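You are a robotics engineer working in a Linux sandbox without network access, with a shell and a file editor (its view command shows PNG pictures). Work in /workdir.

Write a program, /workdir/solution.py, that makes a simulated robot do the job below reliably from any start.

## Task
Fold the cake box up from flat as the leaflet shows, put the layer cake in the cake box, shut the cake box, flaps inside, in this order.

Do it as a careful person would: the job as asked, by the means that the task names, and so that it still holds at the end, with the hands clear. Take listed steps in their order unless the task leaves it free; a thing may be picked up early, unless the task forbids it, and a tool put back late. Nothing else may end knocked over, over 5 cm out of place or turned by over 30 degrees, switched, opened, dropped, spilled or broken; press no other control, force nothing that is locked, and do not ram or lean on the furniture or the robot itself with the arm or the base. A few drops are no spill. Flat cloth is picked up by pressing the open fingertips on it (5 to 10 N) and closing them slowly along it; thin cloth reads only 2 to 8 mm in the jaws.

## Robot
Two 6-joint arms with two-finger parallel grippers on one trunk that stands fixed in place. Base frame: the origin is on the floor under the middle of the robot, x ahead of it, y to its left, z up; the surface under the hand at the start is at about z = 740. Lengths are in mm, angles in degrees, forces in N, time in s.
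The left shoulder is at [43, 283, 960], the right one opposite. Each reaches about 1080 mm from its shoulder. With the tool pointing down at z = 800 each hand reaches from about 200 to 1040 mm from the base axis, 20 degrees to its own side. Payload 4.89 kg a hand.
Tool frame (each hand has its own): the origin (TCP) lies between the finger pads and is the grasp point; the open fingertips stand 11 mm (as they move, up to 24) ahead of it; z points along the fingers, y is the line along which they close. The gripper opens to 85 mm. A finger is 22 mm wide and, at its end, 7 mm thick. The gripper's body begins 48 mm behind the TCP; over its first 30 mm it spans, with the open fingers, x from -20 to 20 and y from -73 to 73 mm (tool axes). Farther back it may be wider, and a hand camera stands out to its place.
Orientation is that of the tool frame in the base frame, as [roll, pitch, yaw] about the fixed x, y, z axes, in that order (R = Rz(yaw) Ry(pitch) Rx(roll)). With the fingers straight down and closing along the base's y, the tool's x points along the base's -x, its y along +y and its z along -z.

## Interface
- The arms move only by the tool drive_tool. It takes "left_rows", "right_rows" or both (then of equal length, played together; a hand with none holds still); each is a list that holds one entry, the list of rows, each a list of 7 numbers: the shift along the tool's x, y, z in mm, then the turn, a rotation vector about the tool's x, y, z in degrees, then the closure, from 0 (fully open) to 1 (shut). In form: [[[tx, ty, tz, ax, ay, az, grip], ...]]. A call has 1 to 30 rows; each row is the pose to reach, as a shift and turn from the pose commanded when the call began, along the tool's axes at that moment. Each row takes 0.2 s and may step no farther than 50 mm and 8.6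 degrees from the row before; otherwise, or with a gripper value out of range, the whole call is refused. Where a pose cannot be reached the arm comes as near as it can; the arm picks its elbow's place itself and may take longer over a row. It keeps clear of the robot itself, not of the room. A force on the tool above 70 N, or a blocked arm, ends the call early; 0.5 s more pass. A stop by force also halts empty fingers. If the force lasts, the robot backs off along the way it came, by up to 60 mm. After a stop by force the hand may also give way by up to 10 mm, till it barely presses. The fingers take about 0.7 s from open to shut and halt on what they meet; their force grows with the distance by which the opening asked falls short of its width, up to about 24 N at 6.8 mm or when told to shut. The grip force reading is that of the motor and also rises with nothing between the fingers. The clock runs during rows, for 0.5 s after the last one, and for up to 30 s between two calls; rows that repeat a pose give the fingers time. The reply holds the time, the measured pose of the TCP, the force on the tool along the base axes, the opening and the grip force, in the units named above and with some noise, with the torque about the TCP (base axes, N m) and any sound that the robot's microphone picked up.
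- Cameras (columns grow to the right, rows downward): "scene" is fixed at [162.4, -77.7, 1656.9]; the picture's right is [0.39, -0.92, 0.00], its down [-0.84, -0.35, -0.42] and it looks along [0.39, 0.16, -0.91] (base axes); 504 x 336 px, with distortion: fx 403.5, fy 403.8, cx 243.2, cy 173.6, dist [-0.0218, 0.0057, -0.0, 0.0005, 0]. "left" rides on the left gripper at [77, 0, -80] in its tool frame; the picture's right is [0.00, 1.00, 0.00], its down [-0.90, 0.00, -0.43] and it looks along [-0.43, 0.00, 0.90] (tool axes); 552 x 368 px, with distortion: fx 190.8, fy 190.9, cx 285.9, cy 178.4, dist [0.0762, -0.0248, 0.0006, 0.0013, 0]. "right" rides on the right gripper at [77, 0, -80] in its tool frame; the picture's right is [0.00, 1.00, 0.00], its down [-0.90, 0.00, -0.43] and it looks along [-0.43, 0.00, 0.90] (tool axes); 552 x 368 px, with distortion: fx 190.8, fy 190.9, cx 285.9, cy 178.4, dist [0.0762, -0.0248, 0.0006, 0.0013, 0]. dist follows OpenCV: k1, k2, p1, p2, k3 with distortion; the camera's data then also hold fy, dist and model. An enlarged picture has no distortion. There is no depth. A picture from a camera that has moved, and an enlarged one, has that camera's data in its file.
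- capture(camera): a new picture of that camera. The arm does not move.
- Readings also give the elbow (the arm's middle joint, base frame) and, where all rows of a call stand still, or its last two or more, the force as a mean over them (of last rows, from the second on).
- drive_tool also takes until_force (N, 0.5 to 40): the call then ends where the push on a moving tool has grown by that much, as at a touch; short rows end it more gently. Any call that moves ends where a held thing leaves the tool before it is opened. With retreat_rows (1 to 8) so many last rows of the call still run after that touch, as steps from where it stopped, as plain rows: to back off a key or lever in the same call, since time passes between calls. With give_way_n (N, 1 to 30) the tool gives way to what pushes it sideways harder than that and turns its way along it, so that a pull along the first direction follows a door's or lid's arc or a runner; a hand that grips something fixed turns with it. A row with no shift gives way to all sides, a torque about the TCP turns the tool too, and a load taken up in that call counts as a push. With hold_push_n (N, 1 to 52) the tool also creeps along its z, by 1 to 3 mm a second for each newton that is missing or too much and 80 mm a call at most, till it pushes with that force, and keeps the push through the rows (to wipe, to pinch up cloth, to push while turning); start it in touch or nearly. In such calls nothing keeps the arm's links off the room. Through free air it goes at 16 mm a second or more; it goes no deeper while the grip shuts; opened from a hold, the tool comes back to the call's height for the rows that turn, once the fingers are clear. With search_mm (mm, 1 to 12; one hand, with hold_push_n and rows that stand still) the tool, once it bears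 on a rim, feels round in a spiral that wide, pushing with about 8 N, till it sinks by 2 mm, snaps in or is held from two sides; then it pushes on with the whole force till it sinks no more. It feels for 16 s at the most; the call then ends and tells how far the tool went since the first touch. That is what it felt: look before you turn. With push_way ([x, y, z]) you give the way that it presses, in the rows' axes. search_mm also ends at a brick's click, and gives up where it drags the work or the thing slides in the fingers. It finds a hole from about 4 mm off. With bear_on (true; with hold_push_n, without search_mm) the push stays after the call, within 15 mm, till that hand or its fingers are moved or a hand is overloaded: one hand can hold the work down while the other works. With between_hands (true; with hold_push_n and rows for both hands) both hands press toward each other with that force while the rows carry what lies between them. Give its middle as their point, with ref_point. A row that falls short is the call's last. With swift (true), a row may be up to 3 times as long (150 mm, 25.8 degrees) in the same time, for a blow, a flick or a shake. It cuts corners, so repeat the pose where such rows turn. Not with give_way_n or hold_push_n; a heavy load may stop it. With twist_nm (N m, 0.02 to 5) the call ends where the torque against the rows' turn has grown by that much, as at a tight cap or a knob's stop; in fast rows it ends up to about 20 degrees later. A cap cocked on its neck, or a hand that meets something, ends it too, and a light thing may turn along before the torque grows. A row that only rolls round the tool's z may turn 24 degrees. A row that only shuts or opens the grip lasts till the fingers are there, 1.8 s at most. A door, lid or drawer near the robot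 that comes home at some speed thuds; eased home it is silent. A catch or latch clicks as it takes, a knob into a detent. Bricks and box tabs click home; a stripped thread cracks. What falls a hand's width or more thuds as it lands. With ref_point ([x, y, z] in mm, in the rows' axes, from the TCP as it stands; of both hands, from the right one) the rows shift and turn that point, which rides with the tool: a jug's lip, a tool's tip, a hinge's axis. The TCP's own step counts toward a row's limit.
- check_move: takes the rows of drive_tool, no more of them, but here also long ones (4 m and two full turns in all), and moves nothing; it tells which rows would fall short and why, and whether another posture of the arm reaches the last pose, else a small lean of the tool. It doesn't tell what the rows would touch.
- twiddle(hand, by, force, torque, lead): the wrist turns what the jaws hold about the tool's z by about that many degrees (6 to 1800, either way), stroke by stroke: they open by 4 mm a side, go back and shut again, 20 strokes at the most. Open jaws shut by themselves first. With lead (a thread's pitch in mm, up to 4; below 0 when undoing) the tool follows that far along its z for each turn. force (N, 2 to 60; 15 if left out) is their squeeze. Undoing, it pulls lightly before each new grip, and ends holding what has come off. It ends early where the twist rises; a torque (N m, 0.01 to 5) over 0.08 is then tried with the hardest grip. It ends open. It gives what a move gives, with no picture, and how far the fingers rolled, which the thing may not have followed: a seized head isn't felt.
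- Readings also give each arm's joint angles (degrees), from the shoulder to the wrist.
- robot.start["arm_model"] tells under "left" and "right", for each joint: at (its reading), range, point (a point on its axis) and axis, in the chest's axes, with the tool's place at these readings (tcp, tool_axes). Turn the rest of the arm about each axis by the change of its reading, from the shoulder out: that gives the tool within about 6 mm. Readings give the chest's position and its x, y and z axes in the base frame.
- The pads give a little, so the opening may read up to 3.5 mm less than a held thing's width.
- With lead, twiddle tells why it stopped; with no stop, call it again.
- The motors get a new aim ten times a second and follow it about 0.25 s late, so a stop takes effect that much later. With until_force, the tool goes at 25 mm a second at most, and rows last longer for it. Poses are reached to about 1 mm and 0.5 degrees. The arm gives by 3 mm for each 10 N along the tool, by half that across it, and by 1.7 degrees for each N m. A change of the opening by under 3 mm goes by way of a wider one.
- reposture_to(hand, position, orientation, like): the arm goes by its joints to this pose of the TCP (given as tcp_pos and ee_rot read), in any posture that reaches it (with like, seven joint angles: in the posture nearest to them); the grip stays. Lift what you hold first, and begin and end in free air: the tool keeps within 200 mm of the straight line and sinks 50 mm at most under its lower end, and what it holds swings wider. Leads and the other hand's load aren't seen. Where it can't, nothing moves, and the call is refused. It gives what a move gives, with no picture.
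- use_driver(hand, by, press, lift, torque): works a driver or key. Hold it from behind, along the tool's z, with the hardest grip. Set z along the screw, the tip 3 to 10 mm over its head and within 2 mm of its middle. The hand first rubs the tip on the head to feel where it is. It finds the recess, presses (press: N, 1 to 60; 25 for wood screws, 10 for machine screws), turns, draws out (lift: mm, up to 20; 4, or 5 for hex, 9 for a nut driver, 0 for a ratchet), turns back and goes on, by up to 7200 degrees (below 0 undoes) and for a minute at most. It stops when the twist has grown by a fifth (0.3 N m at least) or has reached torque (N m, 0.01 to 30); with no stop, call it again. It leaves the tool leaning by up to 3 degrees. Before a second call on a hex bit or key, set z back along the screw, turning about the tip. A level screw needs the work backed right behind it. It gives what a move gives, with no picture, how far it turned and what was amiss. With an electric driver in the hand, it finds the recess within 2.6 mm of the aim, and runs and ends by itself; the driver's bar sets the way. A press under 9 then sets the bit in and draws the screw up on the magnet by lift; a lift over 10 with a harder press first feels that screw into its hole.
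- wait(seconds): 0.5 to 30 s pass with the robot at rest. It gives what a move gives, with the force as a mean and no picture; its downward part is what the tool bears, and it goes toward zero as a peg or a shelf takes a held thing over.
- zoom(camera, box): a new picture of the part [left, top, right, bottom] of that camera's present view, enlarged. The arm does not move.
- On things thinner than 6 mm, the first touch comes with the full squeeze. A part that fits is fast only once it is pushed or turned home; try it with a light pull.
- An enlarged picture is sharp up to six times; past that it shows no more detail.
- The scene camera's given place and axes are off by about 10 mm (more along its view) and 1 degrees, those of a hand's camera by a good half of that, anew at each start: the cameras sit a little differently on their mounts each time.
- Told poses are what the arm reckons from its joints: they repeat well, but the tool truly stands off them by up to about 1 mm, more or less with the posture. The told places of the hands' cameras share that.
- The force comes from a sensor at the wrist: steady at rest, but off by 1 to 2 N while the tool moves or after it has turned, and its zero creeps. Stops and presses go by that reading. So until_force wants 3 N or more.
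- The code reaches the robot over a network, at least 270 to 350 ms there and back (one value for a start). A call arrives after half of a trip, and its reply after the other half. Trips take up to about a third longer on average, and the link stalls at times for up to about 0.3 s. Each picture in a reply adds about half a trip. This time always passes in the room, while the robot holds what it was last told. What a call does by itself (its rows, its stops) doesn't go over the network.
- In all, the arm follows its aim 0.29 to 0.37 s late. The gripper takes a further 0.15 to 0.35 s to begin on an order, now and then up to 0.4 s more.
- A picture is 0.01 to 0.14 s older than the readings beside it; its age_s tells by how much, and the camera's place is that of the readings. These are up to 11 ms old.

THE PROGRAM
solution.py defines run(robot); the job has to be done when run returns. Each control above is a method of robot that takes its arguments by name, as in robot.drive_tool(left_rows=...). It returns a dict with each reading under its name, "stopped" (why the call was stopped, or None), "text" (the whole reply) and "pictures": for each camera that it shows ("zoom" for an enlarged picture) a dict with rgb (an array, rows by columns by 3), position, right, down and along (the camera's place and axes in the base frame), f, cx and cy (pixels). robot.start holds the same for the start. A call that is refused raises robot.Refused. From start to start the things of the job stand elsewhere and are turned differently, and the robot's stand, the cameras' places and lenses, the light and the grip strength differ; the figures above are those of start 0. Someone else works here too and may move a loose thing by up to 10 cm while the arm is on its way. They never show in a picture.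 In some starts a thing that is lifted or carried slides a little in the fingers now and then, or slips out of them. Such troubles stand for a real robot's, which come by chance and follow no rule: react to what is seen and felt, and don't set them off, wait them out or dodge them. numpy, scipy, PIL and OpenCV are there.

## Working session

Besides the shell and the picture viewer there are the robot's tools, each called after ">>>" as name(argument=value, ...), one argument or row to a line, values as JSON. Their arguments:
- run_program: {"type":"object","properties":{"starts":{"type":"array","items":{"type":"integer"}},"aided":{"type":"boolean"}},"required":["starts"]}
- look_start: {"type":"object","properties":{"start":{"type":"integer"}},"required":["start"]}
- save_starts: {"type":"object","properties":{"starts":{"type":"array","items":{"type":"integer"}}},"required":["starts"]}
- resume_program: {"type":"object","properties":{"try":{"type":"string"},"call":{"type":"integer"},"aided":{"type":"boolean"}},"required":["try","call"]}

Start 0 reads:
time_s: 0.0
left_tcp_pos: [511.2, 230.3, 1072.2]
left_ee_rot: [180.0, 0.0, -180.0]
left_force: [0.0, 0.0, 0.0]
left_ft_torque: [0.0, 0.0, 0.0]
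left_grip_width: 85.2
left_gripper_force: 0.0
left_joint angles: [6.9, -2.0, 0.0, 102.4, 100.3, 90.0, 6.9]
left_elbow: [44.0, 415.0, 1384.9]
right_tcp_pos: [629.0, -192.6, 989.1]
right_ee_rot: [-180.0, 0.0, 180.0]
right_force: [0.0, 0.0, 0.0]
right_ft_torque: [0.0, 0.0, 0.0]
right_grip_width: 85.2
right_gripper_force: 0.0
right_joint angles: [9.1, 17.7, 0.0, 92.2, 109.9, 90.0, 9.1]
right_elbow: [186.8, -393.1, 1365.1]
chest position: [0.0, 0.1, 959.9]
chest axes: [[1.0, 0.0, 0.0], [0.0, 1.0, 0.0], [0.0, 0.0, 1.0]]
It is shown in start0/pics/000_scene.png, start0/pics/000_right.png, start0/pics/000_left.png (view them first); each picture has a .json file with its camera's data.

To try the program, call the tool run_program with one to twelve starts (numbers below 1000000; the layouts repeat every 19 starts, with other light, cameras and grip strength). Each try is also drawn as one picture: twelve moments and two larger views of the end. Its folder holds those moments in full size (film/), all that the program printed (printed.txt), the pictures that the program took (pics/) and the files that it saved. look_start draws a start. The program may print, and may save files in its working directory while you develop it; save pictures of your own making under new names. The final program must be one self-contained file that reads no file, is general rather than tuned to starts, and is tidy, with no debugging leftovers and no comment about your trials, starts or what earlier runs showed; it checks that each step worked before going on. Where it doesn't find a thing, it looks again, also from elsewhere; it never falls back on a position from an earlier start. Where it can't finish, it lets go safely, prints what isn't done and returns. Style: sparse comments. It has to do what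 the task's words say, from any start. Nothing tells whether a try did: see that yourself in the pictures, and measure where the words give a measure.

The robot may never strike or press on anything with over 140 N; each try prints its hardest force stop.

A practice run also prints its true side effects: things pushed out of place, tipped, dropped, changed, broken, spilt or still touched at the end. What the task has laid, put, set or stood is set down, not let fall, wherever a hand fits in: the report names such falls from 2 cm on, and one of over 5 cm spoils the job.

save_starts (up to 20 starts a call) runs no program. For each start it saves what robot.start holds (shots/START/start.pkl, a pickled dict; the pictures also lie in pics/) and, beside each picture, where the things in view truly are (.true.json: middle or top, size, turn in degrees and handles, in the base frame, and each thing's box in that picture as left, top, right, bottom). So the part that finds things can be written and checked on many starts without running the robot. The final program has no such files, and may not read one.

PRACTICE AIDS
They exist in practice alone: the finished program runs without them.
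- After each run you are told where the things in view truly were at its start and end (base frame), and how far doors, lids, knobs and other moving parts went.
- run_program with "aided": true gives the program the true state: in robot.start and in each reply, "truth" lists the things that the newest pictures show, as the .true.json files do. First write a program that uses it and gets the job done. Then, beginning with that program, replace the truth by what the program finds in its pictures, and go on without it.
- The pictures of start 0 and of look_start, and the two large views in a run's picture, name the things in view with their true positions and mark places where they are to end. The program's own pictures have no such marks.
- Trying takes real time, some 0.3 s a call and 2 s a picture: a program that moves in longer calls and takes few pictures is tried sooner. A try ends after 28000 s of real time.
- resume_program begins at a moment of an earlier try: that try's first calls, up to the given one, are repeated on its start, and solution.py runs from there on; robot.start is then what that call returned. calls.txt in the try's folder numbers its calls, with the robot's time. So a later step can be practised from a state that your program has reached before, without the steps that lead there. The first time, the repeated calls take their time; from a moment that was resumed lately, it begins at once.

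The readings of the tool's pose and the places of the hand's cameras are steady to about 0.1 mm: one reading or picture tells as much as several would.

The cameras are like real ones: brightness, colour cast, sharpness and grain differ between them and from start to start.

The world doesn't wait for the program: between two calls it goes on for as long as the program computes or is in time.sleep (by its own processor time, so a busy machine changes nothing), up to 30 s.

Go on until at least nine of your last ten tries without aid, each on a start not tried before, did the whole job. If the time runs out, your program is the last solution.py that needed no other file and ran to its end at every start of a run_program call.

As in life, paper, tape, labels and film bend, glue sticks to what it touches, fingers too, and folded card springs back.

```bash
cd /workdir; ls -laR . | head -50; cat start0/pics/*.json; nproc; free -g; python3 -c "import sys,cv2,scipy,numpy; print(sys.version, cv2.__version__, scipy.__version__, numpy.__version__)"
```

```text
.:
total 16
drwxr-xr-x  4 agent agent 4096 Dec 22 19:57 .
drwxr-xr-x 22 root  root  4096 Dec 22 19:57 ..
drwxr-xr-x  2 agent agent 4096 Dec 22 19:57 pics
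drwxr-xr-x  3 agent agent 4096 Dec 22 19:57 start0

./pics:
total 8
drwxr-xr-x 2 agent agent 4096 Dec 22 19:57 .
drwxr-xr-x 4 agent agent 4096 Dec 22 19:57 ..

./start0:
total 12
drwxr-xr-x 3 agent agent 4096 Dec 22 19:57 .
drwxr-xr-x 4 agent agent 4096 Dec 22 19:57 ..
drwxr-xr-x 2 agent agent 4096 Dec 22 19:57 pics

./start0/pics:
total 800
drwxr-xr-x 2 agent agent   4096 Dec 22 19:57 .
drwxr-xr-x 3 agent agent   4096 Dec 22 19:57 ..
-rw-r--r-- 1 agent agent    272 Jan  1  1970 000_left.json
-rw-r--r-- 1 agent agent 288531 Jan  1  1970 000_left.png
-rw-r--r-- 1 agent agent    271 Jan  1  1970 000_right.json
-rw-r--r-- 1 agent agent 245674 Jan  1  1970 000_right.png
-rw-r--r-- 1 agent agent    270 Jan  1  1970 000_scene.json
-rw-r--r-- 1 agent agent 260132 Jan  1  1970 000_scene.png
{"position": [434.3, 229.9, 1152.3], "right": [-0.0001, 1.0, -0.001], "down": [0.9031, 0.0006, 0.4294], "along": [0.4294, -0.0008, -0.9031], "f": 190.8, "cx": 285.9, "cy": 178.4, "fy": 190.9, "dist": [0.0762, -0.0248, 0.0006, 0.0013, 0], "model": "radial", "age_s": 0.053}{"position": [551.9, -193.6, 1068.3], "right": [-0.0, 1.0, -0.0003], "down": [0.9032, 0.0002, 0.4294], "along": [0.4294, -0.0002, -0.9032], "f": 190.8, "cx": 285.9, "cy": 178.4, "fy": 190.9, "dist": [0.0762, -0.0248, 0.0006, 0.0013, 0], "model": "radial", "age_s": 0.035}{"position": [162.4, -77.7, 1656.9], "right": [0.3878, -0.9217, 0.0], "down": [-0.836, -0.3518, -0.4211], "along": [0.3881, 0.1633, -0.907], "f": 403.5, "cx": 243.2, "cy": 173.6, "fy": 403.8, "dist": [-0.0218, 0.0057, -0.0, 0.0005, 0], "model": "radial", "age_s": 0.043}2
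               total        used        free      shared  buff/cache   available
Mem:               3           0           3           0           0           3
Swap:              0           0           0
3.13.15 (main, Aug  5 2026, 12:25:43) [GCC 15.3.0] 4.12.0 1.16.1 2.3.5
```

View /workdir/start0/pics/000_scene.png

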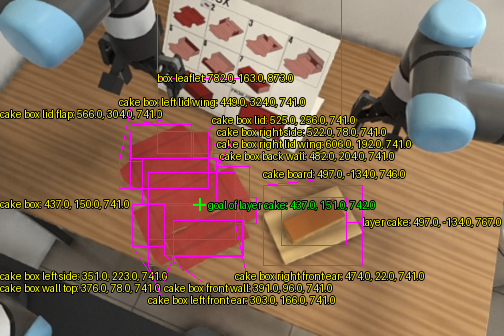

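View /workdir/start0/pics/000_right.png

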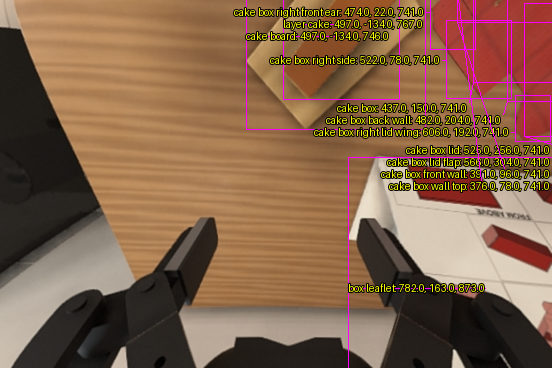

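View /workdir/start0/pics/000_left.png

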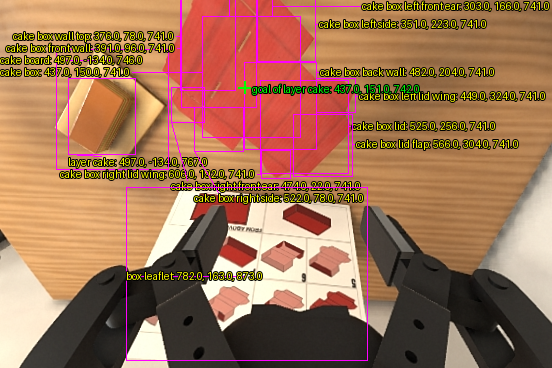

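>>> save_starts(
  starts=[0,1,2,3,4,5,6,7,8,9,10,11,12,13,14,15,16,17,18],
)

```text
shots/0: start.pkl, pics/000_scene.true.json, pics/000_right.true.json, pics/000_left.true.json
shots/1: start.pkl, pics/000_scene.true.json, pics/000_right.true.json, pics/000_left.true.json
shots/2: start.pkl, pics/000_scene.true.json, pics/000_right.true.json, pics/000_left.true.json
shots/3: start.pkl, pics/000_scene.true.json, pics/000_right.true.json, pics/000_left.true.json
shots/4: start.pkl, pics/000_scene.true.json, pics/000_right.true.json, pics/000_left.true.json
shots/5: start.pkl, pics/000_scene.true.json, pics/000_right.true.json, pics/000_left.true.json
shots/6: start.pkl, pics/000_scene.true.json, pics/000_right.true.json, pics/000_left.true.json
shots/7: start.pkl, pics/000_scene.true.json, pics/000_right.true.json, pics/000_left.true.json
shots/8: start.pkl, pics/000_scene.true.json, pics/000_right.true.json, pics/000_left.true.json
shots/9: start.pkl, pics/000_scene.true.json, pics/000_right.true.json, pics/000_left.true.json
shots/10: start.pkl, pics/000_scene.true.json, pics/000_right.true.json, pics/000_left.true.json
shots/11: start.pkl, pics/000_scene.true.json, pics/000_right.true.json, pics/000_left.true.json
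shots/12: start.pkl, pics/000_scene.true.json, pics/000_right.true.json, pics/000_left.true.json
shots/13: start.pkl, pics/000_scene.true.json, pics/000_right.true.json, pics/000_left.true.json
shots/14: start.pkl, pics/000_scene.true.json, pics/000_right.true.json, pics/000_left.true.json
shots/15: start.pkl, pics/000_scene.true.json, pics/000_right.true.json, pics/000_left.true.json
shots/16: start.pkl, pics/000_scene.true.json, pics/000_right.true.json, pics/000_left.true.json
shots/17: start.pkl, pics/000_scene.true.json, pics/000_right.true.json, pics/000_left.true.json
shots/18: start.pkl, pics/000_scene.true.json, pics/000_right.true.json, pics/000_left.true.json
```

```bash
cd /workdir; ls -R shots | head -30; cat shots/0/pics/*scene*.true.json
```

```text
shots:
0
1
10
11
12
13
14
15
16
17
18
2
3
4
5
6
7
8
9

shots/0:
pics
start.pkl

shots/0/pics:
000_left.json
000_left.png
000_left.true.json
000_right.json
{"time_s": 0.0, "things": [{"name": "cake box", "centre": [437.0, 150.0, 741.0], "size": [182.0, 99.0, 2.0], "yaw": -40.0, "tilt": 0, "foot_top_z": [740.0, 742.0], "box": [148, 172, 235, 239]}, {"name": "layer cake", "centre": [497.0, -134.0, 767.0], "size": [140.0, 52.0, 30.0], "yaw": -42.0, "tilt": 0, "foot_top_z": [752.0, 782.0], "box": [281, 197, 346, 245]}, {"name": "cake box inside", "top": [437.0, 151.0, 742.0], "size": [156.0, 66.0], "yaw": -40.0}, {"name": "cake board", "centre": [497.0, -134.0, 746.0], "size": [200.0, 130.0, 12.0], "yaw": -46.0, "tilt": 0, "foot_top_z": [740.0, 752.0], "box": [263, 185, 362, 265]}, {"name": "cake box lid", "centre": [525.0, 256.0, 741.0], "moves": "turns", "axis": [0.76, -0.64, 0.0], "pivot": [496.0, 220.0, 741.0], "now": 0.0, "shut_open": [90.0, 0.0], "box": [130, 131, 208, 188]}, {"name": "cake box back wall", "centre":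 [482.0, 204.0, 741.0], "moves": "turns", "axis": [0.76, -0.64, 0.0], "pivot": [469.0, 188.0, 741.0], "now": 0.0, "shut_open": [90.0, 0.0], "box": [142, 158, 216, 203]}, {"name": "cake box lid flap", "centre": [566.0, 304.0, 741.0], "handles": [[572.0, 311.0, 741.0]], "moves": "turns", "axis": [0.76, -0.64, 0.0], "pivot": [555.0, 291.0, 741.0], "now": 0.0, "shut_open": [90.0, 0.0], "box": [131, 124, 191, 158]}, {"name": "cake box right lid wing", "centre": [606.0, 192.0, 741.0], "handles": [[621.0, 192.0, 741.0]], "moves": "turns", "axis": [-0.64, -0.76, 0.0], "pivot": [593.0, 200.0, 741.0], "now": 0.0, "shut_open": [90.0, 0.0], "box": [193, 131, 213, 157]}, {"name": "cake box left lid wing", "centre": [449.0, 324.0, 741.0], "handles": [[446.0, 339.0, 741.0]], "moves": "turns", "axis": [0.64, 0.76, 0.0], "pivot": [459.0, 312.0, 741.0], "now": 0.0, "shut_open": [90.0, 0.0], "box": [119, 161, 142, 188]}, {"name": "cake box right front ear", "centre": [474.0, 22.0, 741.0], "handles": [[458.0, 8.0, 741.0]], "moves": "turns", "axis": [-0.76, 0.64, 0.0], "pivot": [492.0, 42.0, 741.0], "now": -0.0, "shut_open": [90.0, 0.0], "box": [235, 197, 256, 223]}, {"name": "cake box right side", "centre": [522.0, 78.0, 741.0], "moves": "turns", "axis": [-0.64, -0.76, 0.0], "pivot": [506.0, 92.0, 741.0], "now": -0.0, "shut_open": [90.0, 0.0], "box": [217, 166, 249, 204]}, {"name": "cake box left side", "centre": [351.0, 223.0, 741.0], "moves": "turns", "axis": [0.64, 0.76, 0.0], "pivot": [367.0, 209.0, 741.0], "now": -0.0, "shut_open": [90.0, 0.0], "box": [132, 204, 164, 246]}, {"name": "box leaflet", "centre": [782.0, 163.0, 873.0], "size": [420.0, 193.0, 265.0], "yaw": -97.0, "tilt": 0, "foot_top_z": [740.0, 1005.0], "box": [157, -2, 341, 153]}, {"name": "cake box front wall", "centre":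 [391.0, 96.0, 741.0], "moves": "turns", "axis": [-0.76, 0.64, 0.0], "pivot": [405.0, 112.0, 741.0], "now": -0.0, "shut_open": [90.0, 0.0], "box": [164, 205, 243, 255]}, {"name": "cake box wall top", "centre": [376.0, 78.0, 741.0], "moves": "turns", "axis": [-0.76, 0.64, 0.0], "pivot": [378.0, 80.0, 741.0], "now": -0.0, "shut_open": [90.0, 0.0], "box": [173, 220, 242, 256]}, {"name": "cake box left front ear", "centre": [303.0, 166.0, 741.0], "handles": [[297.0, 144.0, 741.0]], "moves": "turns", "axis": [-0.76, 0.64, 0.0], "pivot": [320.0, 187.0, 741.0], "now": -0.0, "shut_open": [90.0, 0.0], "box": [148, 239, 173, 265]}]}
```

```bash
cd /workdir; cat > show_truth.py <<'E'
import json,sys,pickle,numpy as np
for s in range(19):
    T={}
    for c in ['scene','left','right']:
        for t in json.load(open(f'shots/{s}/pics/000_{c}.true.json'))['things']: T[t['name']]=t
    print(s,len(T), ' | '.join(f"{n}: {T[n].get('centre',T[n].get('top'))} {T[n]['size']} {T[n]['yaw']}" for n in ['cake box','cake box inside','layer cake','cake board','box leaflet'] if n in T))
    other=[n for n in T if not n.startswith('cake b') and n not in('layer cake','box leaflet')]
    if other: print('   ',other)
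d=pickle.load(open('shots/0/start.pkl','rb'))
for k,v in d.items():
    if k!='pictures': print(k,v)
print({k:(v if k!='rgb' else v.shape) for k,v in d['pictures']['scene'].items()})
E
python3 show_truth.py
python3 -c "
import cv2,numpy as np
ims=[cv2.imread(f'shots/{s}/pics/000_scene.png') for s in range(19)]
ims.append(ims[0]*0)
cv2.imwrite('pics/all_scene.png',np.vstack([np.hstack(ims[i*4:i*4+4]) for i in range(5)]))
"
```

```text
0 16 cake box: [437.0, 150.0, 741.0] [182.0, 99.0, 2.0] -40.0 | cake box inside: [437.0, 151.0, 742.0] [156.0, 66.0] -40.0 | layer cake: [497.0, -134.0, 767.0] [140.0, 52.0, 30.0] -42.0 | cake board: [497.0, -134.0, 746.0] [200.0, 130.0, 12.0] -46.0 | box leaflet: [782.0, 163.0, 873.0] [420.0, 193.0, 265.0] -97.0
1 16 cake box: [358.0, 244.0, 741.0] [182.0, 99.0, 2.0] -68.0 | cake box inside: [359.0, 244.0, 742.0] [156.0, 66.0] -68.0 | layer cake: [419.0, -29.0, 767.0] [140.0, 52.0, 30.0] 81.0 | cake board: [419.0, -29.0, 746.0] [200.0, 130.0, 12.0] 77.0 | box leaflet: [719.0, 265.0, 873.0] [420.0, 193.0, 265.0] -78.0
2 16 cake box: [460.0, 197.0, 741.0] [182.0, 99.0, 2.0] -32.0 | cake box inside: [461.0, 199.0, 742.0] [156.0, 66.0] -32.0 | layer cake: [469.0, -185.0, 767.0] [140.0, 52.0, 30.0] -112.0 | cake board: [469.0, -185.0, 746.0] [200.0, 130.0, 12.0] -116.0 | box leaflet: [752.0, 175.0, 873.0] [420.0, 193.0, 265.0] -88.0
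3 10 cake box: [410.0, 207.0, 741.0] [182.0, 99.0, 2.0] -73.0 | cake box inside: [411.0, 207.0, 742.0] [156.0, 66.0] -73.0 | layer cake: [479.0, -180.0, 767.0] [140.0, 52.0, 30.0] 59.0 | cake board: [479.0, -180.0, 746.0] [200.0, 130.0, 12.0] 55.0 | box leaflet: [778.0, 289.0, 873.0] [420.0, 193.0, 265.0] -77.0
4 16 cake box: [503.0, 224.0, 741.0] [182.0, 99.0, 2.0] -149.0 | cake box inside: [504.0, 223.0, 742.0] [156.0, 66.0] -149.0 | layer cake: [541.0, -186.0, 767.0] [140.0, 52.0, 30.0] 53.0 | cake board: [541.0, -186.0, 746.0] [200.0, 130.0, 12.0] 49.0 | box leaflet: [802.0, 284.0, 873.0] [420.0, 193.0, 265.0] -88.0
5 13 cake box: [430.0, 112.0, 741.0] [182.0, 99.0, 2.0] -49.0 | cake box inside: [431.0, 113.0, 742.0] [156.0, 66.0] -49.0 | layer cake: [423.0, -150.0, 767.0] [140.0, 52.0, 30.0] -45.0 | cake board: [423.0, -150.0, 746.0] [200.0, 130.0, 12.0] -49.0 | box leaflet: [774.0, 17.0, 873.0] [420.0, 193.0, 265.0] -100.0
6 16 cake box: [451.0, 128.0, 741.0] [182.0, 99.0, 2.0] -10.0 | cake box inside: [452.0, 129.0, 742.0] [156.0, 66.0] -10.0 | layer cake: [477.0, -171.0, 767.0] [140.0, 52.0, 30.0] -24.0 | cake board: [477.0, -171.0, 746.0] [200.0, 130.0, 12.0] -28.0 | box leaflet: [754.0, 38.0, 873.0] [420.0, 193.0, 265.0] -103.0
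7 16 cake box: [406.0, 194.0, 741.0] [182.0, 99.0, 2.0] -108.0 | cake box inside: [407.0, 193.0, 742.0] [156.0, 66.0] -108.0 | layer cake: [422.0, -131.0, 767.0] [140.0, 52.0, 30.0] 176.0 | cake board: [422.0, -131.0, 746.0] [200.0, 130.0, 12.0] 172.0 | box leaflet: [730.0, 160.0, 873.0] [420.0, 193.0, 265.0] -90.0
8 16 cake box: [437.0, 212.0, 741.0] [182.0, 99.0, 2.0] -157.0 | cake box inside: [437.0, 211.0, 742.0] [156.0, 66.0] -157.0 | layer cake: [516.0, -201.0, 767.0] [140.0, 52.0, 30.0] -50.0 | cake board: [516.0, -201.0, 746.0] [200.0, 130.0, 12.0] -54.0 | box leaflet: [712.0, 268.0, 873.0] [420.0, 193.0, 265.0] -76.0
9 16 cake box: [369.0, 84.0, 741.0] [182.0, 99.0, 2.0] -12.0 | cake box inside: [369.0, 85.0, 742.0] [156.0, 66.0] -12.0 | layer cake: [384.0, -264.0, 767.0] [140.0, 52.0, 30.0] -54.0 | cake board: [384.0, -264.0, 746.0] [200.0, 130.0, 12.0] -58.0 | box leaflet: [659.0, 187.0, 873.0] [420.0, 193.0, 265.0] -92.0
10 16 cake box: [529.0, 203.0, 741.0] [182.0, 99.0, 2.0] -8.0 | cake box inside: [529.0, 204.0, 742.0] [156.0, 66.0] -8.0 | layer cake: [505.0, -196.0, 767.0] [140.0, 52.0, 30.0] -21.0 | cake board: [505.0, -196.0, 746.0] [200.0, 130.0, 12.0] -25.0 | box leaflet: [793.0, 139.0, 873.0] [420.0, 193.0, 265.0] -94.0
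11 15 cake box: [410.0, 248.0, 741.0] [182.0, 99.0, 2.0] -153.0 | cake box inside: [411.0, 247.0, 742.0] [156.0, 66.0] -153.0 | layer cake: [470.0, -252.0, 767.0] [140.0, 52.0, 30.0] -147.0 | cake board: [470.0, -252.0, 746.0] [200.0, 130.0, 12.0] -151.0 | box leaflet: [716.0, 193.0, 873.0] [420.0, 193.0, 265.0] -96.0
12 10 cake box: [392.0, 143.0, 741.0] [182.0, 99.0, 2.0] 102.0 | cake box inside: [391.0, 143.0, 742.0] [156.0, 66.0] 102.0 | layer cake: [456.0, -172.0, 767.0] [140.0, 52.0, 30.0] -87.0 | cake board: [456.0, -172.0, 746.0] [200.0, 130.0, 12.0] -91.0 | box leaflet: [732.0, 113.0, 873.0] [420.0, 193.0, 265.0] -87.0
13 14 cake box: [779.0, 71.0, 741.0] [182.0, 99.0, 2.0] -141.0 | cake box inside: [780.0, 70.0, 742.0] [156.0, 66.0] -141.0 | layer cake: [625.0, -81.0, 767.0] [140.0, 52.0, 30.0] -49.0 | cake board: [625.0, -81.0, 746.0] [200.0, 130.0, 12.0] -53.0
14 16 cake box: [496.0, 174.0, 741.0] [182.0, 99.0, 2.0] 7.0 | cake box inside: [496.0, 175.0, 742.0] [156.0, 66.0] 7.0 | layer cake: [481.0, -179.0, 767.0] [140.0, 52.0, 30.0] -3.0 | cake board: [481.0, -179.0, 746.0] [200.0, 130.0, 12.0] -7.0 | box leaflet: [765.0, 216.0, 873.0] [420.0, 193.0, 265.0] -98.0
15 11 cake box: [801.0, 126.0, 741.0] [182.0, 99.0, 2.0] -23.0 | cake box inside: [802.0, 127.0, 742.0] [156.0, 66.0] -23.0 | layer cake: [673.0, -141.0, 767.0] [140.0, 52.0, 30.0] -156.0 | cake board: [673.0, -141.0, 746.0] [200.0, 130.0, 12.0] -160.0
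16 16 cake box: [429.0, 234.0, 741.0] [182.0, 99.0, 2.0] -116.0 | cake box inside: [430.0, 234.0, 742.0] [156.0, 66.0] -116.0 | layer cake: [579.0, -224.0, 767.0] [140.0, 52.0, 30.0] 87.0 | cake board: [579.0, -224.0, 746.0] [200.0, 130.0, 12.0] 83.0 | box leaflet: [759.0, 113.0, 873.0] [420.0, 193.0, 265.0] -90.0
17 15 cake box: [468.0, 142.0, 741.0] [182.0, 99.0, 2.0] 78.0 | cake box inside: [467.0, 143.0, 742.0] [156.0, 66.0] 78.0 | layer cake: [568.0, -209.0, 767.0] [140.0, 52.0, 30.0] 155.0 | cake board: [568.0, -209.0, 746.0] [200.0, 130.0, 12.0] 151.0 | box leaflet: [726.0, 146.0, 873.0] [420.0, 193.0, 265.0] -88.0
18 16 cake box: [515.0, 159.0, 741.0] [182.0, 99.0, 2.0] 94.0 | cake box inside: [514.0, 159.0, 742.0] [156.0, 66.0] 94.0 | layer cake: [536.0, -103.0, 767.0] [140.0, 52.0, 30.0] 105.0 | cake board: [536.0, -103.0, 746.0] [200.0, 130.0, 12.0] 101.0 | box leaflet: [830.0, 229.0, 873.0] [420.0, 193.0, 265.0] -84.0
stopped None
text time_s: 0.0
left_tcp_pos: [511.2, 230.3, 1072.2]
left_ee_rot: [180.0, 0.0, -180.0]
left_force: [0.0, 0.0, 0.0]
left_ft_torque: [0.0, 0.0, 0.0]
left_grip_width: 85.2
left_gripper_force: 0.0
left_joint angles: [6.9, -2.0, 0.0, 102.4, 100.3, 90.0, 6.9]
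left_elbow: [44.0, 415.0, 1384.9]
right_tcp_pos: [629.0, -192.6, 989.1]
right_ee_rot: [-180.0, 0.0, 180.0]
right_force: [0.0, 0.0, 0.0]
right_ft_torque: [0.0, 0.0, 0.0]
right_grip_width: 85.2
right_gripper_force: 0.0
right_joint angles: [9.1, 17.7, 0.0, 92.2, 109.9, 90.0, 9.1]
right_elbow: [186.8, -393.1, 1365.1]
chest position: [0.0, 0.1, 959.9]
chest axes: [[1.0, 0.0, 0.0], [0.0, 1.0, 0.0], [0.0, 0.0, 1.0]]
time_s 0.0
left_tcp_pos [511.2, 230.3, 1072.2]
left_ee_rot [180.0, 0.0, -180.0]
left_force [0.0, 0.0, 0.0]
left_ft_torque [0.0, 0.0, 0.0]
left_grip_width 85.2
left_gripper_force 0.0
left_joint angles [6.9, -2.0, 0.0, 102.4, 100.3, 90.0, 6.9]
left_elbow [44.0, 415.0, 1384.9]
right_tcp_pos [629.0, -192.6, 989.1]
right_ee_rot [-180.0, 0.0, 180.0]
right_force [0.0, 0.0, 0.0]
right_ft_torque [0.0, 0.0, 0.0]
right_grip_width 85.2
right_gripper_force 0.0
right_joint angles [9.1, 17.7, 0.0, 92.2, 109.9, 90.0, 9.1]
right_elbow [186.8, -393.1, 1365.1]
chest position [0.0, 0.1, 959.9]
chest axes [[1.0, 0.0, 0.0], [0.0, 1.0, 0.0], [0.0, 0.0, 1.0]]
arm_model {'left': {'at': [6.9, -2.01, 0.0, 102.37, 100.34, 90.01, 6.91], 'range': [[-170.0, 170.0], [-95.0, 112.0], [0.0, 0.0], [2.0, 164.0], [-66.0, 273.0], [-170.0, 170.0], [-175.0, 175.0]], 'point': [[60.0, 420.0, 0.0], [43.4, 283.0, 0.0], [43.4, 283.0, 0.0], [44.3, 414.8, 424.7], [427.2, 368.5, 354.3], [411.9, 242.4, 354.3], [511.1, 230.4, 254.3]], 'axis': [[0.0, 0.0, -1.0], [0.1202, 0.9927, 0.0], [0.0, 0.0, 0.0], [0.1202, 0.9927, 0.0], [-0.1202, -0.9927, 0.0], [0.9927, -0.1202, -0.0003], [0.0003, -0.0001, 1.0]], 'slides': [False, False, False, False, False, False, False], 'tcp': [511.1, 230.4, 112.2], 'tool_axes': [[-1.0, -0.0001, 0.0003], [-0.0001, 1.0, 0.0001], [-0.0003, 0.0001, -1.0]]}, 'right': {'at': [9.14, 17.73, 0.0, 92.21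, 109.95, 89.96, 9.14], 'range': [[-170.0, 170.0], [-95.0, 112.0], [0.0, 0.0], [2.0, 164.0], [-66.0, 273.0], [-170.0, 170.0], [-175.0, 175.0]], 'point': [[60.0, -420.0, 0.0], [38.1, -283.8, 0.0], [38.1, -283.8, 0.0], [186.7, -392.5, 404.8], [550.5, -334.0, 271.1], [530.4, -208.6, 271.1], [629.1, -192.7, 171.1]], 'axis': [[0.0, 0.0, 1.0], [-0.1588, 0.9873, 0.0], [0.0, 0.0, 0.0], [-0.1588, 0.9873, 0.0], [0.1588, -0.9873, 0.0], [-0.9873, -0.1588, -0.0001], [0.0, 0.0007, -1.0]], 'slides': [False, False, False, False, False, False, False], 'tcp': [629.1, -192.6, 29.1], 'tool_axes': [[-1.0, 0.0001, 0.0], [0.0001, 1.0, 0.0007], [0.0, 0.0007, -1.0]]}}
{'position': array([ 162.4,  -77.7, 1656.9]), 'right': array([ 0.3878, -0.9217,  0.    ]), 'down': array([-0.836 , -0.3518, -0.4211]), 'along': array([ 0.3881,  0.1633, -0.907 ]), 'f': 403.5, 'cx': 243.2, 'cy': 173.6, 'fy': 403.8, 'dist': array([-0.0218,  0.0057, -0.    ,  0.0005,  0.    ]), 'model': 'radial', 'age_s': 0.043, 'rgb': (336, 504, 3)}
```

View /workdir/pics/all_scene.png

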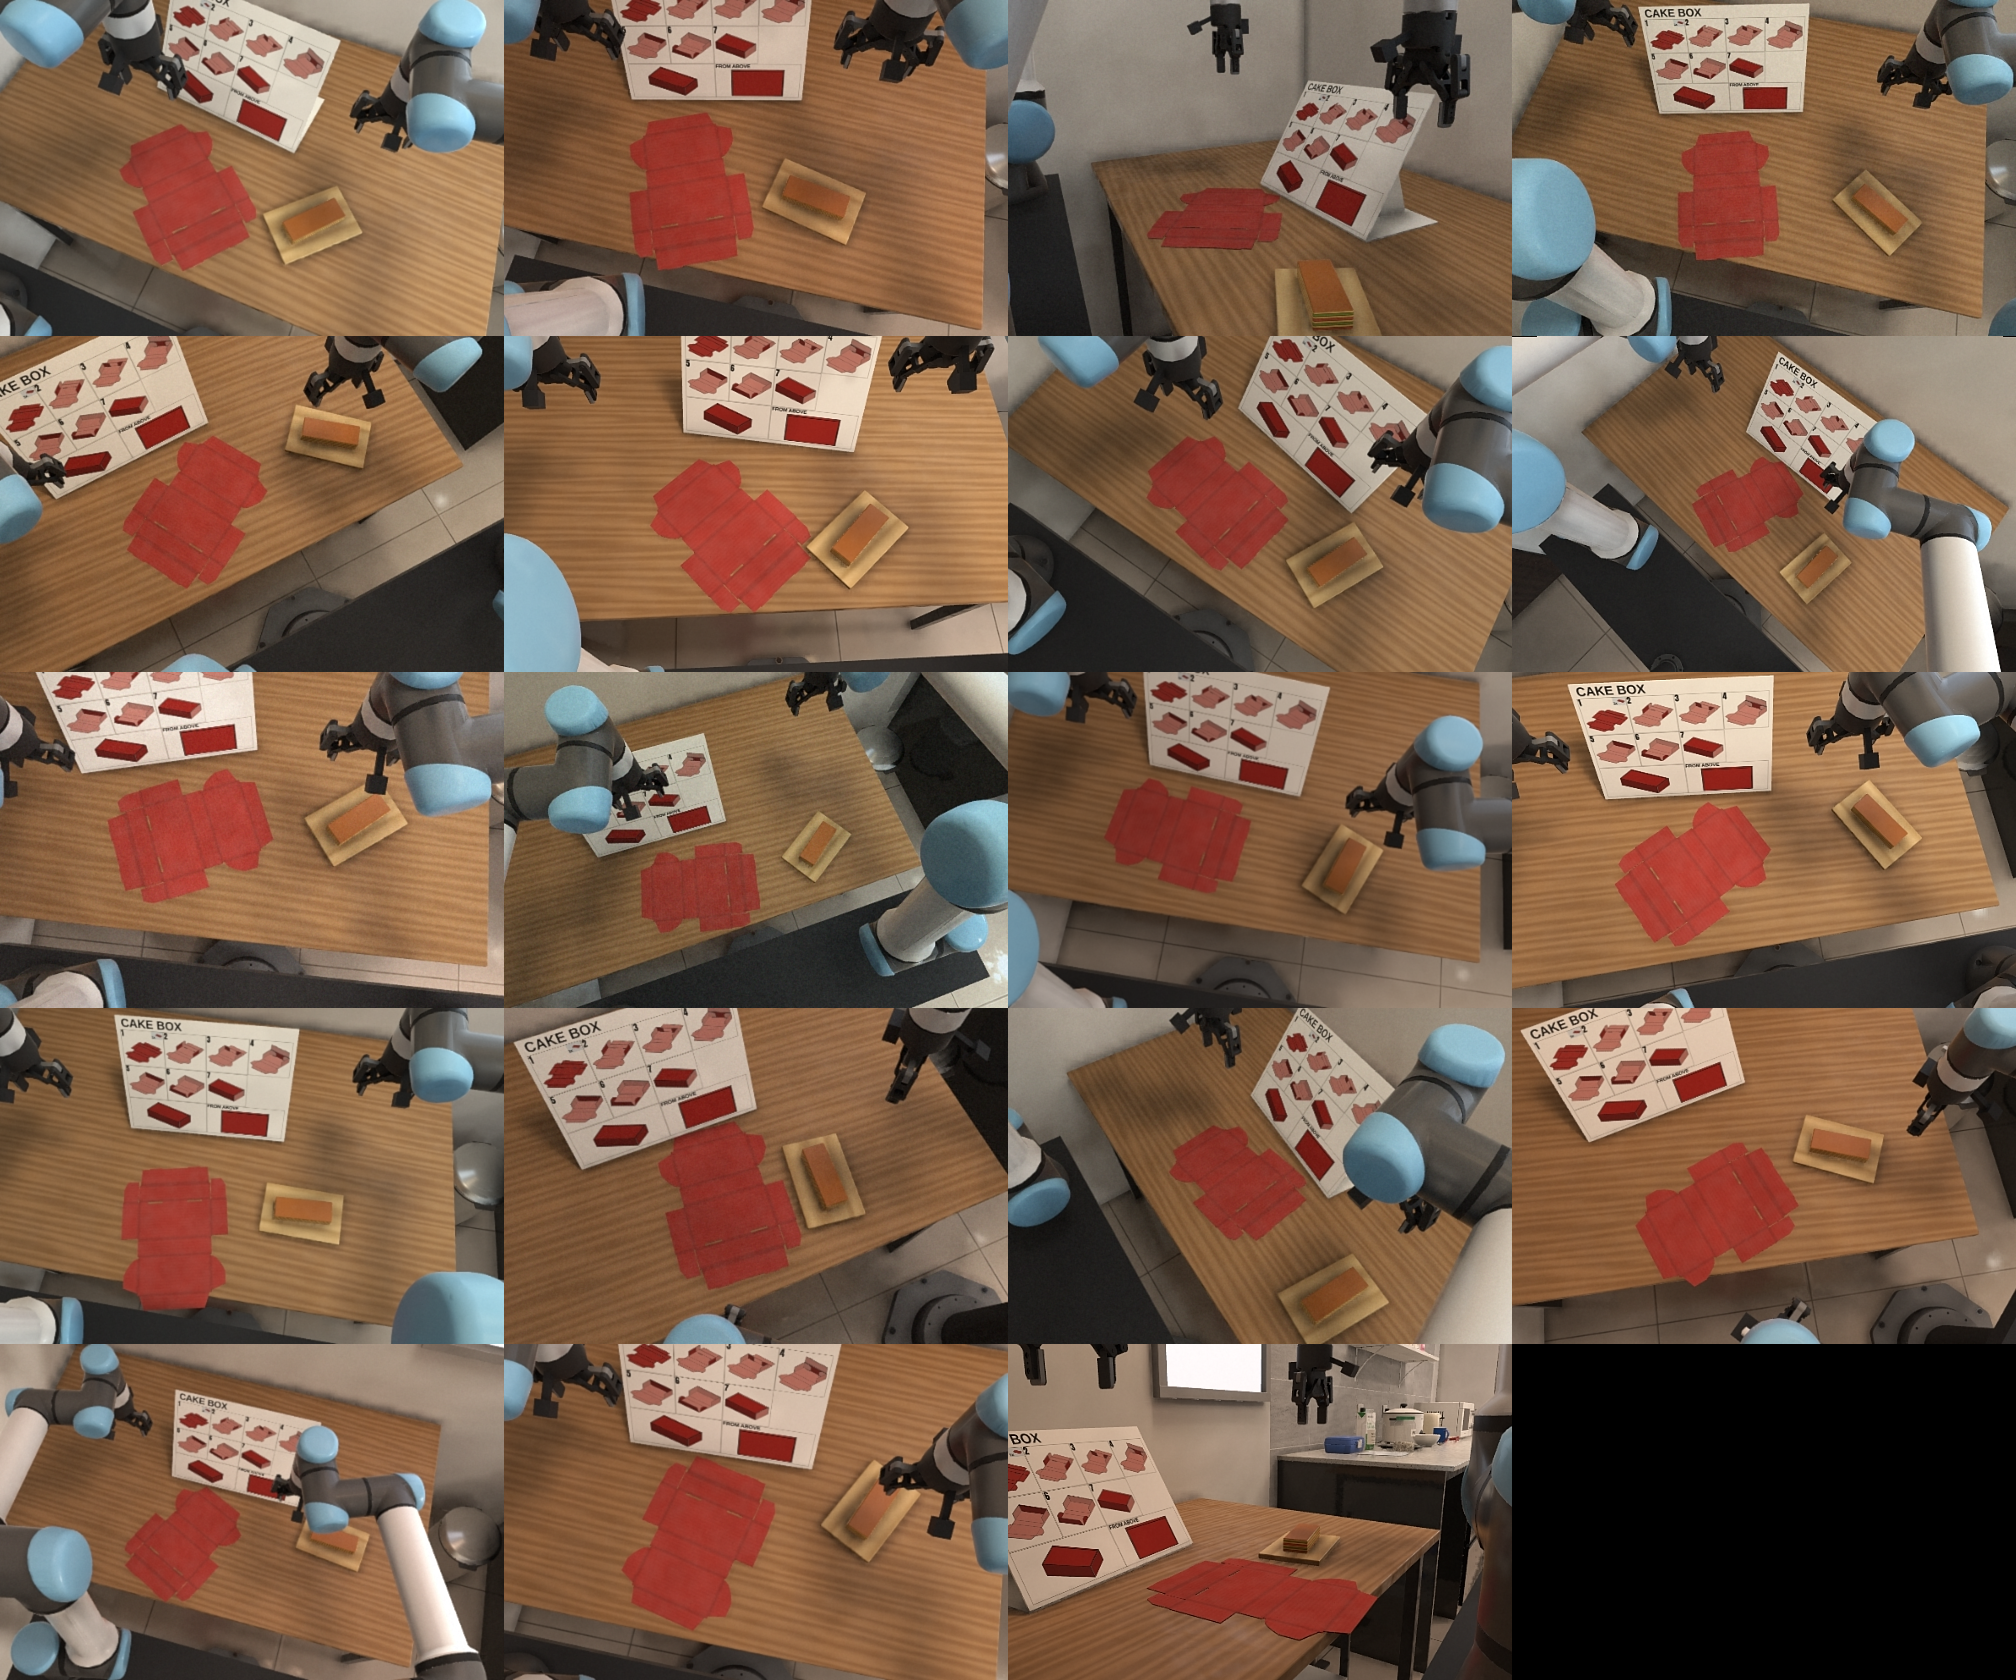

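```bash
cd /workdir; cat > solution.py <<'E'
import cv2, numpy as np
def run(robot):
    def z(name, box, cam='scene'):
        r=robot.zoom(camera=cam, box=box)
        p=r['pictures']['zoom']
        print(name,{k:(v if k!='rgb' else v.shape) for k,v in p.items()})
        cv2.imwrite(name+'.png', p['rgb'][:,:,::-1])
    z('leaf',[100,0,310,140])
    z('l1',[115,22,175,62])
    z('l2',[150,22,225,72])
    z('l3',[215,28,300,85])
    z('l4',[115,58,200,115])
    z('l5',[160,58,245,115])
    z('l6',[120,85,290,140])
    z('blank',[60,150,290,310])
    z('b1',[100,150,240,243])
    z('b2',[105,155,175,202])
    z('b3',[165,155,235,202])
    z('cake',[250,165,355,240])
E
```

```text
(no output)
```

>>> run_program(
  starts=[12],
  aided=true,
)

```text
start 12: the program ran to its end; ended at 7 s after 12 calls; force stops 0; side effects: none; picture: runs/002_start12/film.png
truly, at the start (base frame, mm): cake box middle [392.0, 143.0, 741.0], turned 102.0 degrees; layer cake middle [456.0, -172.0, 767.0], turned -87.0 degrees; cake box inside top [391.0, 143.0, 742.0], turned 102.0 degrees; cake box right front ear middle [442.0, 268.0, 741.0], turned to -0.0 degrees (shut 90.0, open 0.0); cake board middle [456.0, -172.0, 746.0], turned -91.0 degrees; cake box right side middle [369.0, 252.0, 741.0], turned to -0.0 degrees (shut 90.0, open 0.0); cake box inner wall middle [507.0, 167.0, 741.0], turned to -0.0 degrees (shut 90.0, open 0.0); cake box wall top middle [484.0, 163.0, 741.0], turned to -0.0 degrees (shut 90.0, open 0.0); cake box front wall middle [462.0, 158.0, 741.0], turned to -0.0 degrees (shut 90.0, open 0.0); box leaflet middle [732.0, 113.0, 873.0], turned -87.0 degrees
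truly, at the end (base frame, mm): cake box middle [392.0, 143.0, 741.0], turned 102.0 degrees; layer cake middle [456.0, -172.0, 767.0], turned -87.0 degrees; cake box inside top [391.0, 143.0, 742.0], turned 102.0 degrees; cake box right front ear middle [442.0, 268.0, 741.0], turned to -0.0 degrees (shut 90.0, open 0.0); cake board middle [456.0, -172.0, 746.0], turned -91.0 degrees; cake box right side middle [369.0, 252.0, 741.0], turned to -0.0 degrees (shut 90.0, open 0.0); cake box inner wall middle [507.0, 167.0, 741.0], turned to -0.0 degrees (shut 90.0, open 0.0); cake box wall top middle [484.0, 163.0, 741.0], turned to -0.0 degrees (shut 90.0, open 0.0); cake box front wall middle [462.0, 158.0, 741.0], turned to -0.0 degrees (shut 90.0, open 0.0); box leaflet middle [732.0, 113.0, 873.0], turned -87.0 degrees
truly, parts that move: cake box right front ear turns from 90 (shut) to 0 (open) degrees: -0 at the start, -0 to -0 on the way, -0 at the end; cake box right side turns from 90 (shut) to 0 (open) degrees: -0 at the start, -0 to -0 on the way, -0 at the end; cake box inner wall turns from 90 (shut) to 0 (open) degrees: -0 at the start, -0 to -0 on the way, -0 at the end; cake box wall top turns from 90 (shut) to 0 (open) degrees: -0 at the start, -0 to -0 on the way, -0 at the end; cake box front wall turns from 90 (shut) to 0 (open) degrees: -0 at the start, -0 to -0 on the way, -0 at the end
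array([-0.9286, -0.1459, -0.3411]), 'along': array([ 0.337 ,  0.0529, -0.94  ]), 'f': 2632.9, 'cx': 619.9, 'cy': 1000.2, 'age_s': 0.029, 'rgb': (332, 504, 3)}
l3 {'position': array([ 155.4,  -75.6, 1748.2]), 'right': array([ 0.1552, -0.9879,  0.    ]), 'down': array([-0.9286, -0.1459, -0.3411]), 'along': array([ 0.337 ,  0.0529, -0.94  ]), 'f': 2317.4, 'cx': 169.0, 'cy': 844.5, 'age_s': 0.047, 'rgb': (332, 504, 3)}
l4 {'position': array([ 155.4,  -75.6, 1748.2]), 'right': array([ 0.1552, -0.9879,  0.    ]), 'down': array([-0.9286, -0.1459, -0.3411]), 'along': array([ 0.337 ,  0.0529, -0.94  ]), 'f': 2314.0, 'cx': 749.0, 'cy': 670.3, 'age_s': 0.047, 'rgb': (332, 504, 3)}
l5 {'position': array([ 155.4,  -75.6, 1748.2]), 'right': array([ 0.1552, -0.9879,  0.    ]), 'down': array([-0.9286, -0.1459, -0.3411]), 'along': array([ 0.337 ,  0.0529, -0.94  ]), 'f': 2320.9, 'cx': 488.8, 'cy': 671.3, 'age_s': 0.032, 'rgb': (332, 504, 3)}
l6 {'position': array([ 155.4,  -75.6, 1748.2]), 'right': array([ 0.1552, -0.9879,  0.    ]), 'down': array([-0.9286, -0.1459, -0.3411]), 'along': array([ 0.337 ,  0.0529, -0.94  ]), 'f': 1182.9, 'cx': 365.4, 'cy': 346.6, 'age_s': 0.043, 'rgb': (332, 504, 3)}
blank {'position': array([ 155.4,  -75.6, 1748.2]), 'right': array([ 0.1552, -0.9879,  0.    ]), 'down': array([-0.9286, -0.1459, -0.3411]), 'along': array([ 0.337 ,  0.0529, -0.94  ]), 'f': 825.4, 'cx': 393.8, 'cy': 48.7, 'age_s': 0.047, 'rgb': (332, 504, 3)}
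b1 {'position': array([ 155.4,  -75.6, 1748.2]), 'right': array([ 0.1552, -0.9879,  0.    ]), 'down': array([-0.9286, -0.1459, -0.3411]), 'along': array([ 0.337 ,  0.0529, -0.94  ]), 'f': 1424.2, 'cx': 513.4, 'cy': 84.0, 'age_s': 0.041, 'rgb': (332, 504, 3)}
b2 {'position': array([ 155.4,  -75.6, 1748.2]), 'right': array([ 0.1552, -0.9879,  0.    ]), 'down': array([-0.9286, -0.1459, -0.3411]), 'along': array([ 0.337 ,  0.0529, -0.94  ]), 'f': 2817.6, 'cx': 979.8, 'cy': 131.2, 'age_s': 0.049, 'rgb': (332, 504, 3)}
b3 {'position': array([ 155.4,  -75.6, 1748.2]), 'right': array([ 0.1552, -0.9879,  0.    ]), 'down': array([-0.9286, -0.1459, -0.3411]), 'along': array([ 0.337 ,  0.0529, -0.94  ]), 'f': 2827.7, 'cx': 557.6, 'cy': 131.0, 'age_s': 0.033, 'rgb': (332, 504, 3)}
cake {'position': array([ 155.4,  -75.6, 1748.2]), 'right': array([ 0.1552, -0.9879,  0.    ]), 'down': array([-0.9286, -0.1459, -0.3411]), 'along': array([ 0.337 ,  0.0529, -0.94  ]), 'f': 1770.1, 'cx': -10.7, 'cy': 37.8, 'age_s': 0.028, 'rgb': (332, 504, 3)}
```

```bash
cd /workdir; ls -R runs | head -60; python3 -c "
import cv2,numpy as np
d='runs/002_start12/'
ims=[cv2.imread(d+n+'.png') for n in 'leaf l1 l2 l3 l4 l5 l6 blank b1 b2 b3 cake'.split()]
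cv2.imwrite('pics/a.png',np.vstack([np.hstack(ims[i*3:i*3+3]) for i in range(4)]))
"
```

```text
runs:
002_start12

runs/002_start12:
b1.png
b2.png
b3.png
blank.png
cake.png
calls.txt
film
film.png
l1.png
l2.png
l3.png
l4.png
l5.png
l6.png
leaf.png
pics
printed.txt
solution.py

runs/002_start12/film:
00_0s.png
01_0s.png
02_0s.png
03_5s.png
04_5s.png
05_5s.png
06_5s.png
07_5s.png
08_5s.png
09_7s.png
10_7s.png
11_7s.png

runs/002_start12/pics:
000_left.json
000_left.png
000_right.json
000_right.png
000_scene.json
000_scene.png
001_zoom.json
001_zoom.png
002_zoom.json
002_zoom.png
003_zoom.json
003_zoom.png
004_zoom.json
004_zoom.png
005_zoom.json
005_zoom.png
006_zoom.json
006_zoom.png
007_zoom.json
007_zoom.png
008_zoom.json
008_zoom.png
```

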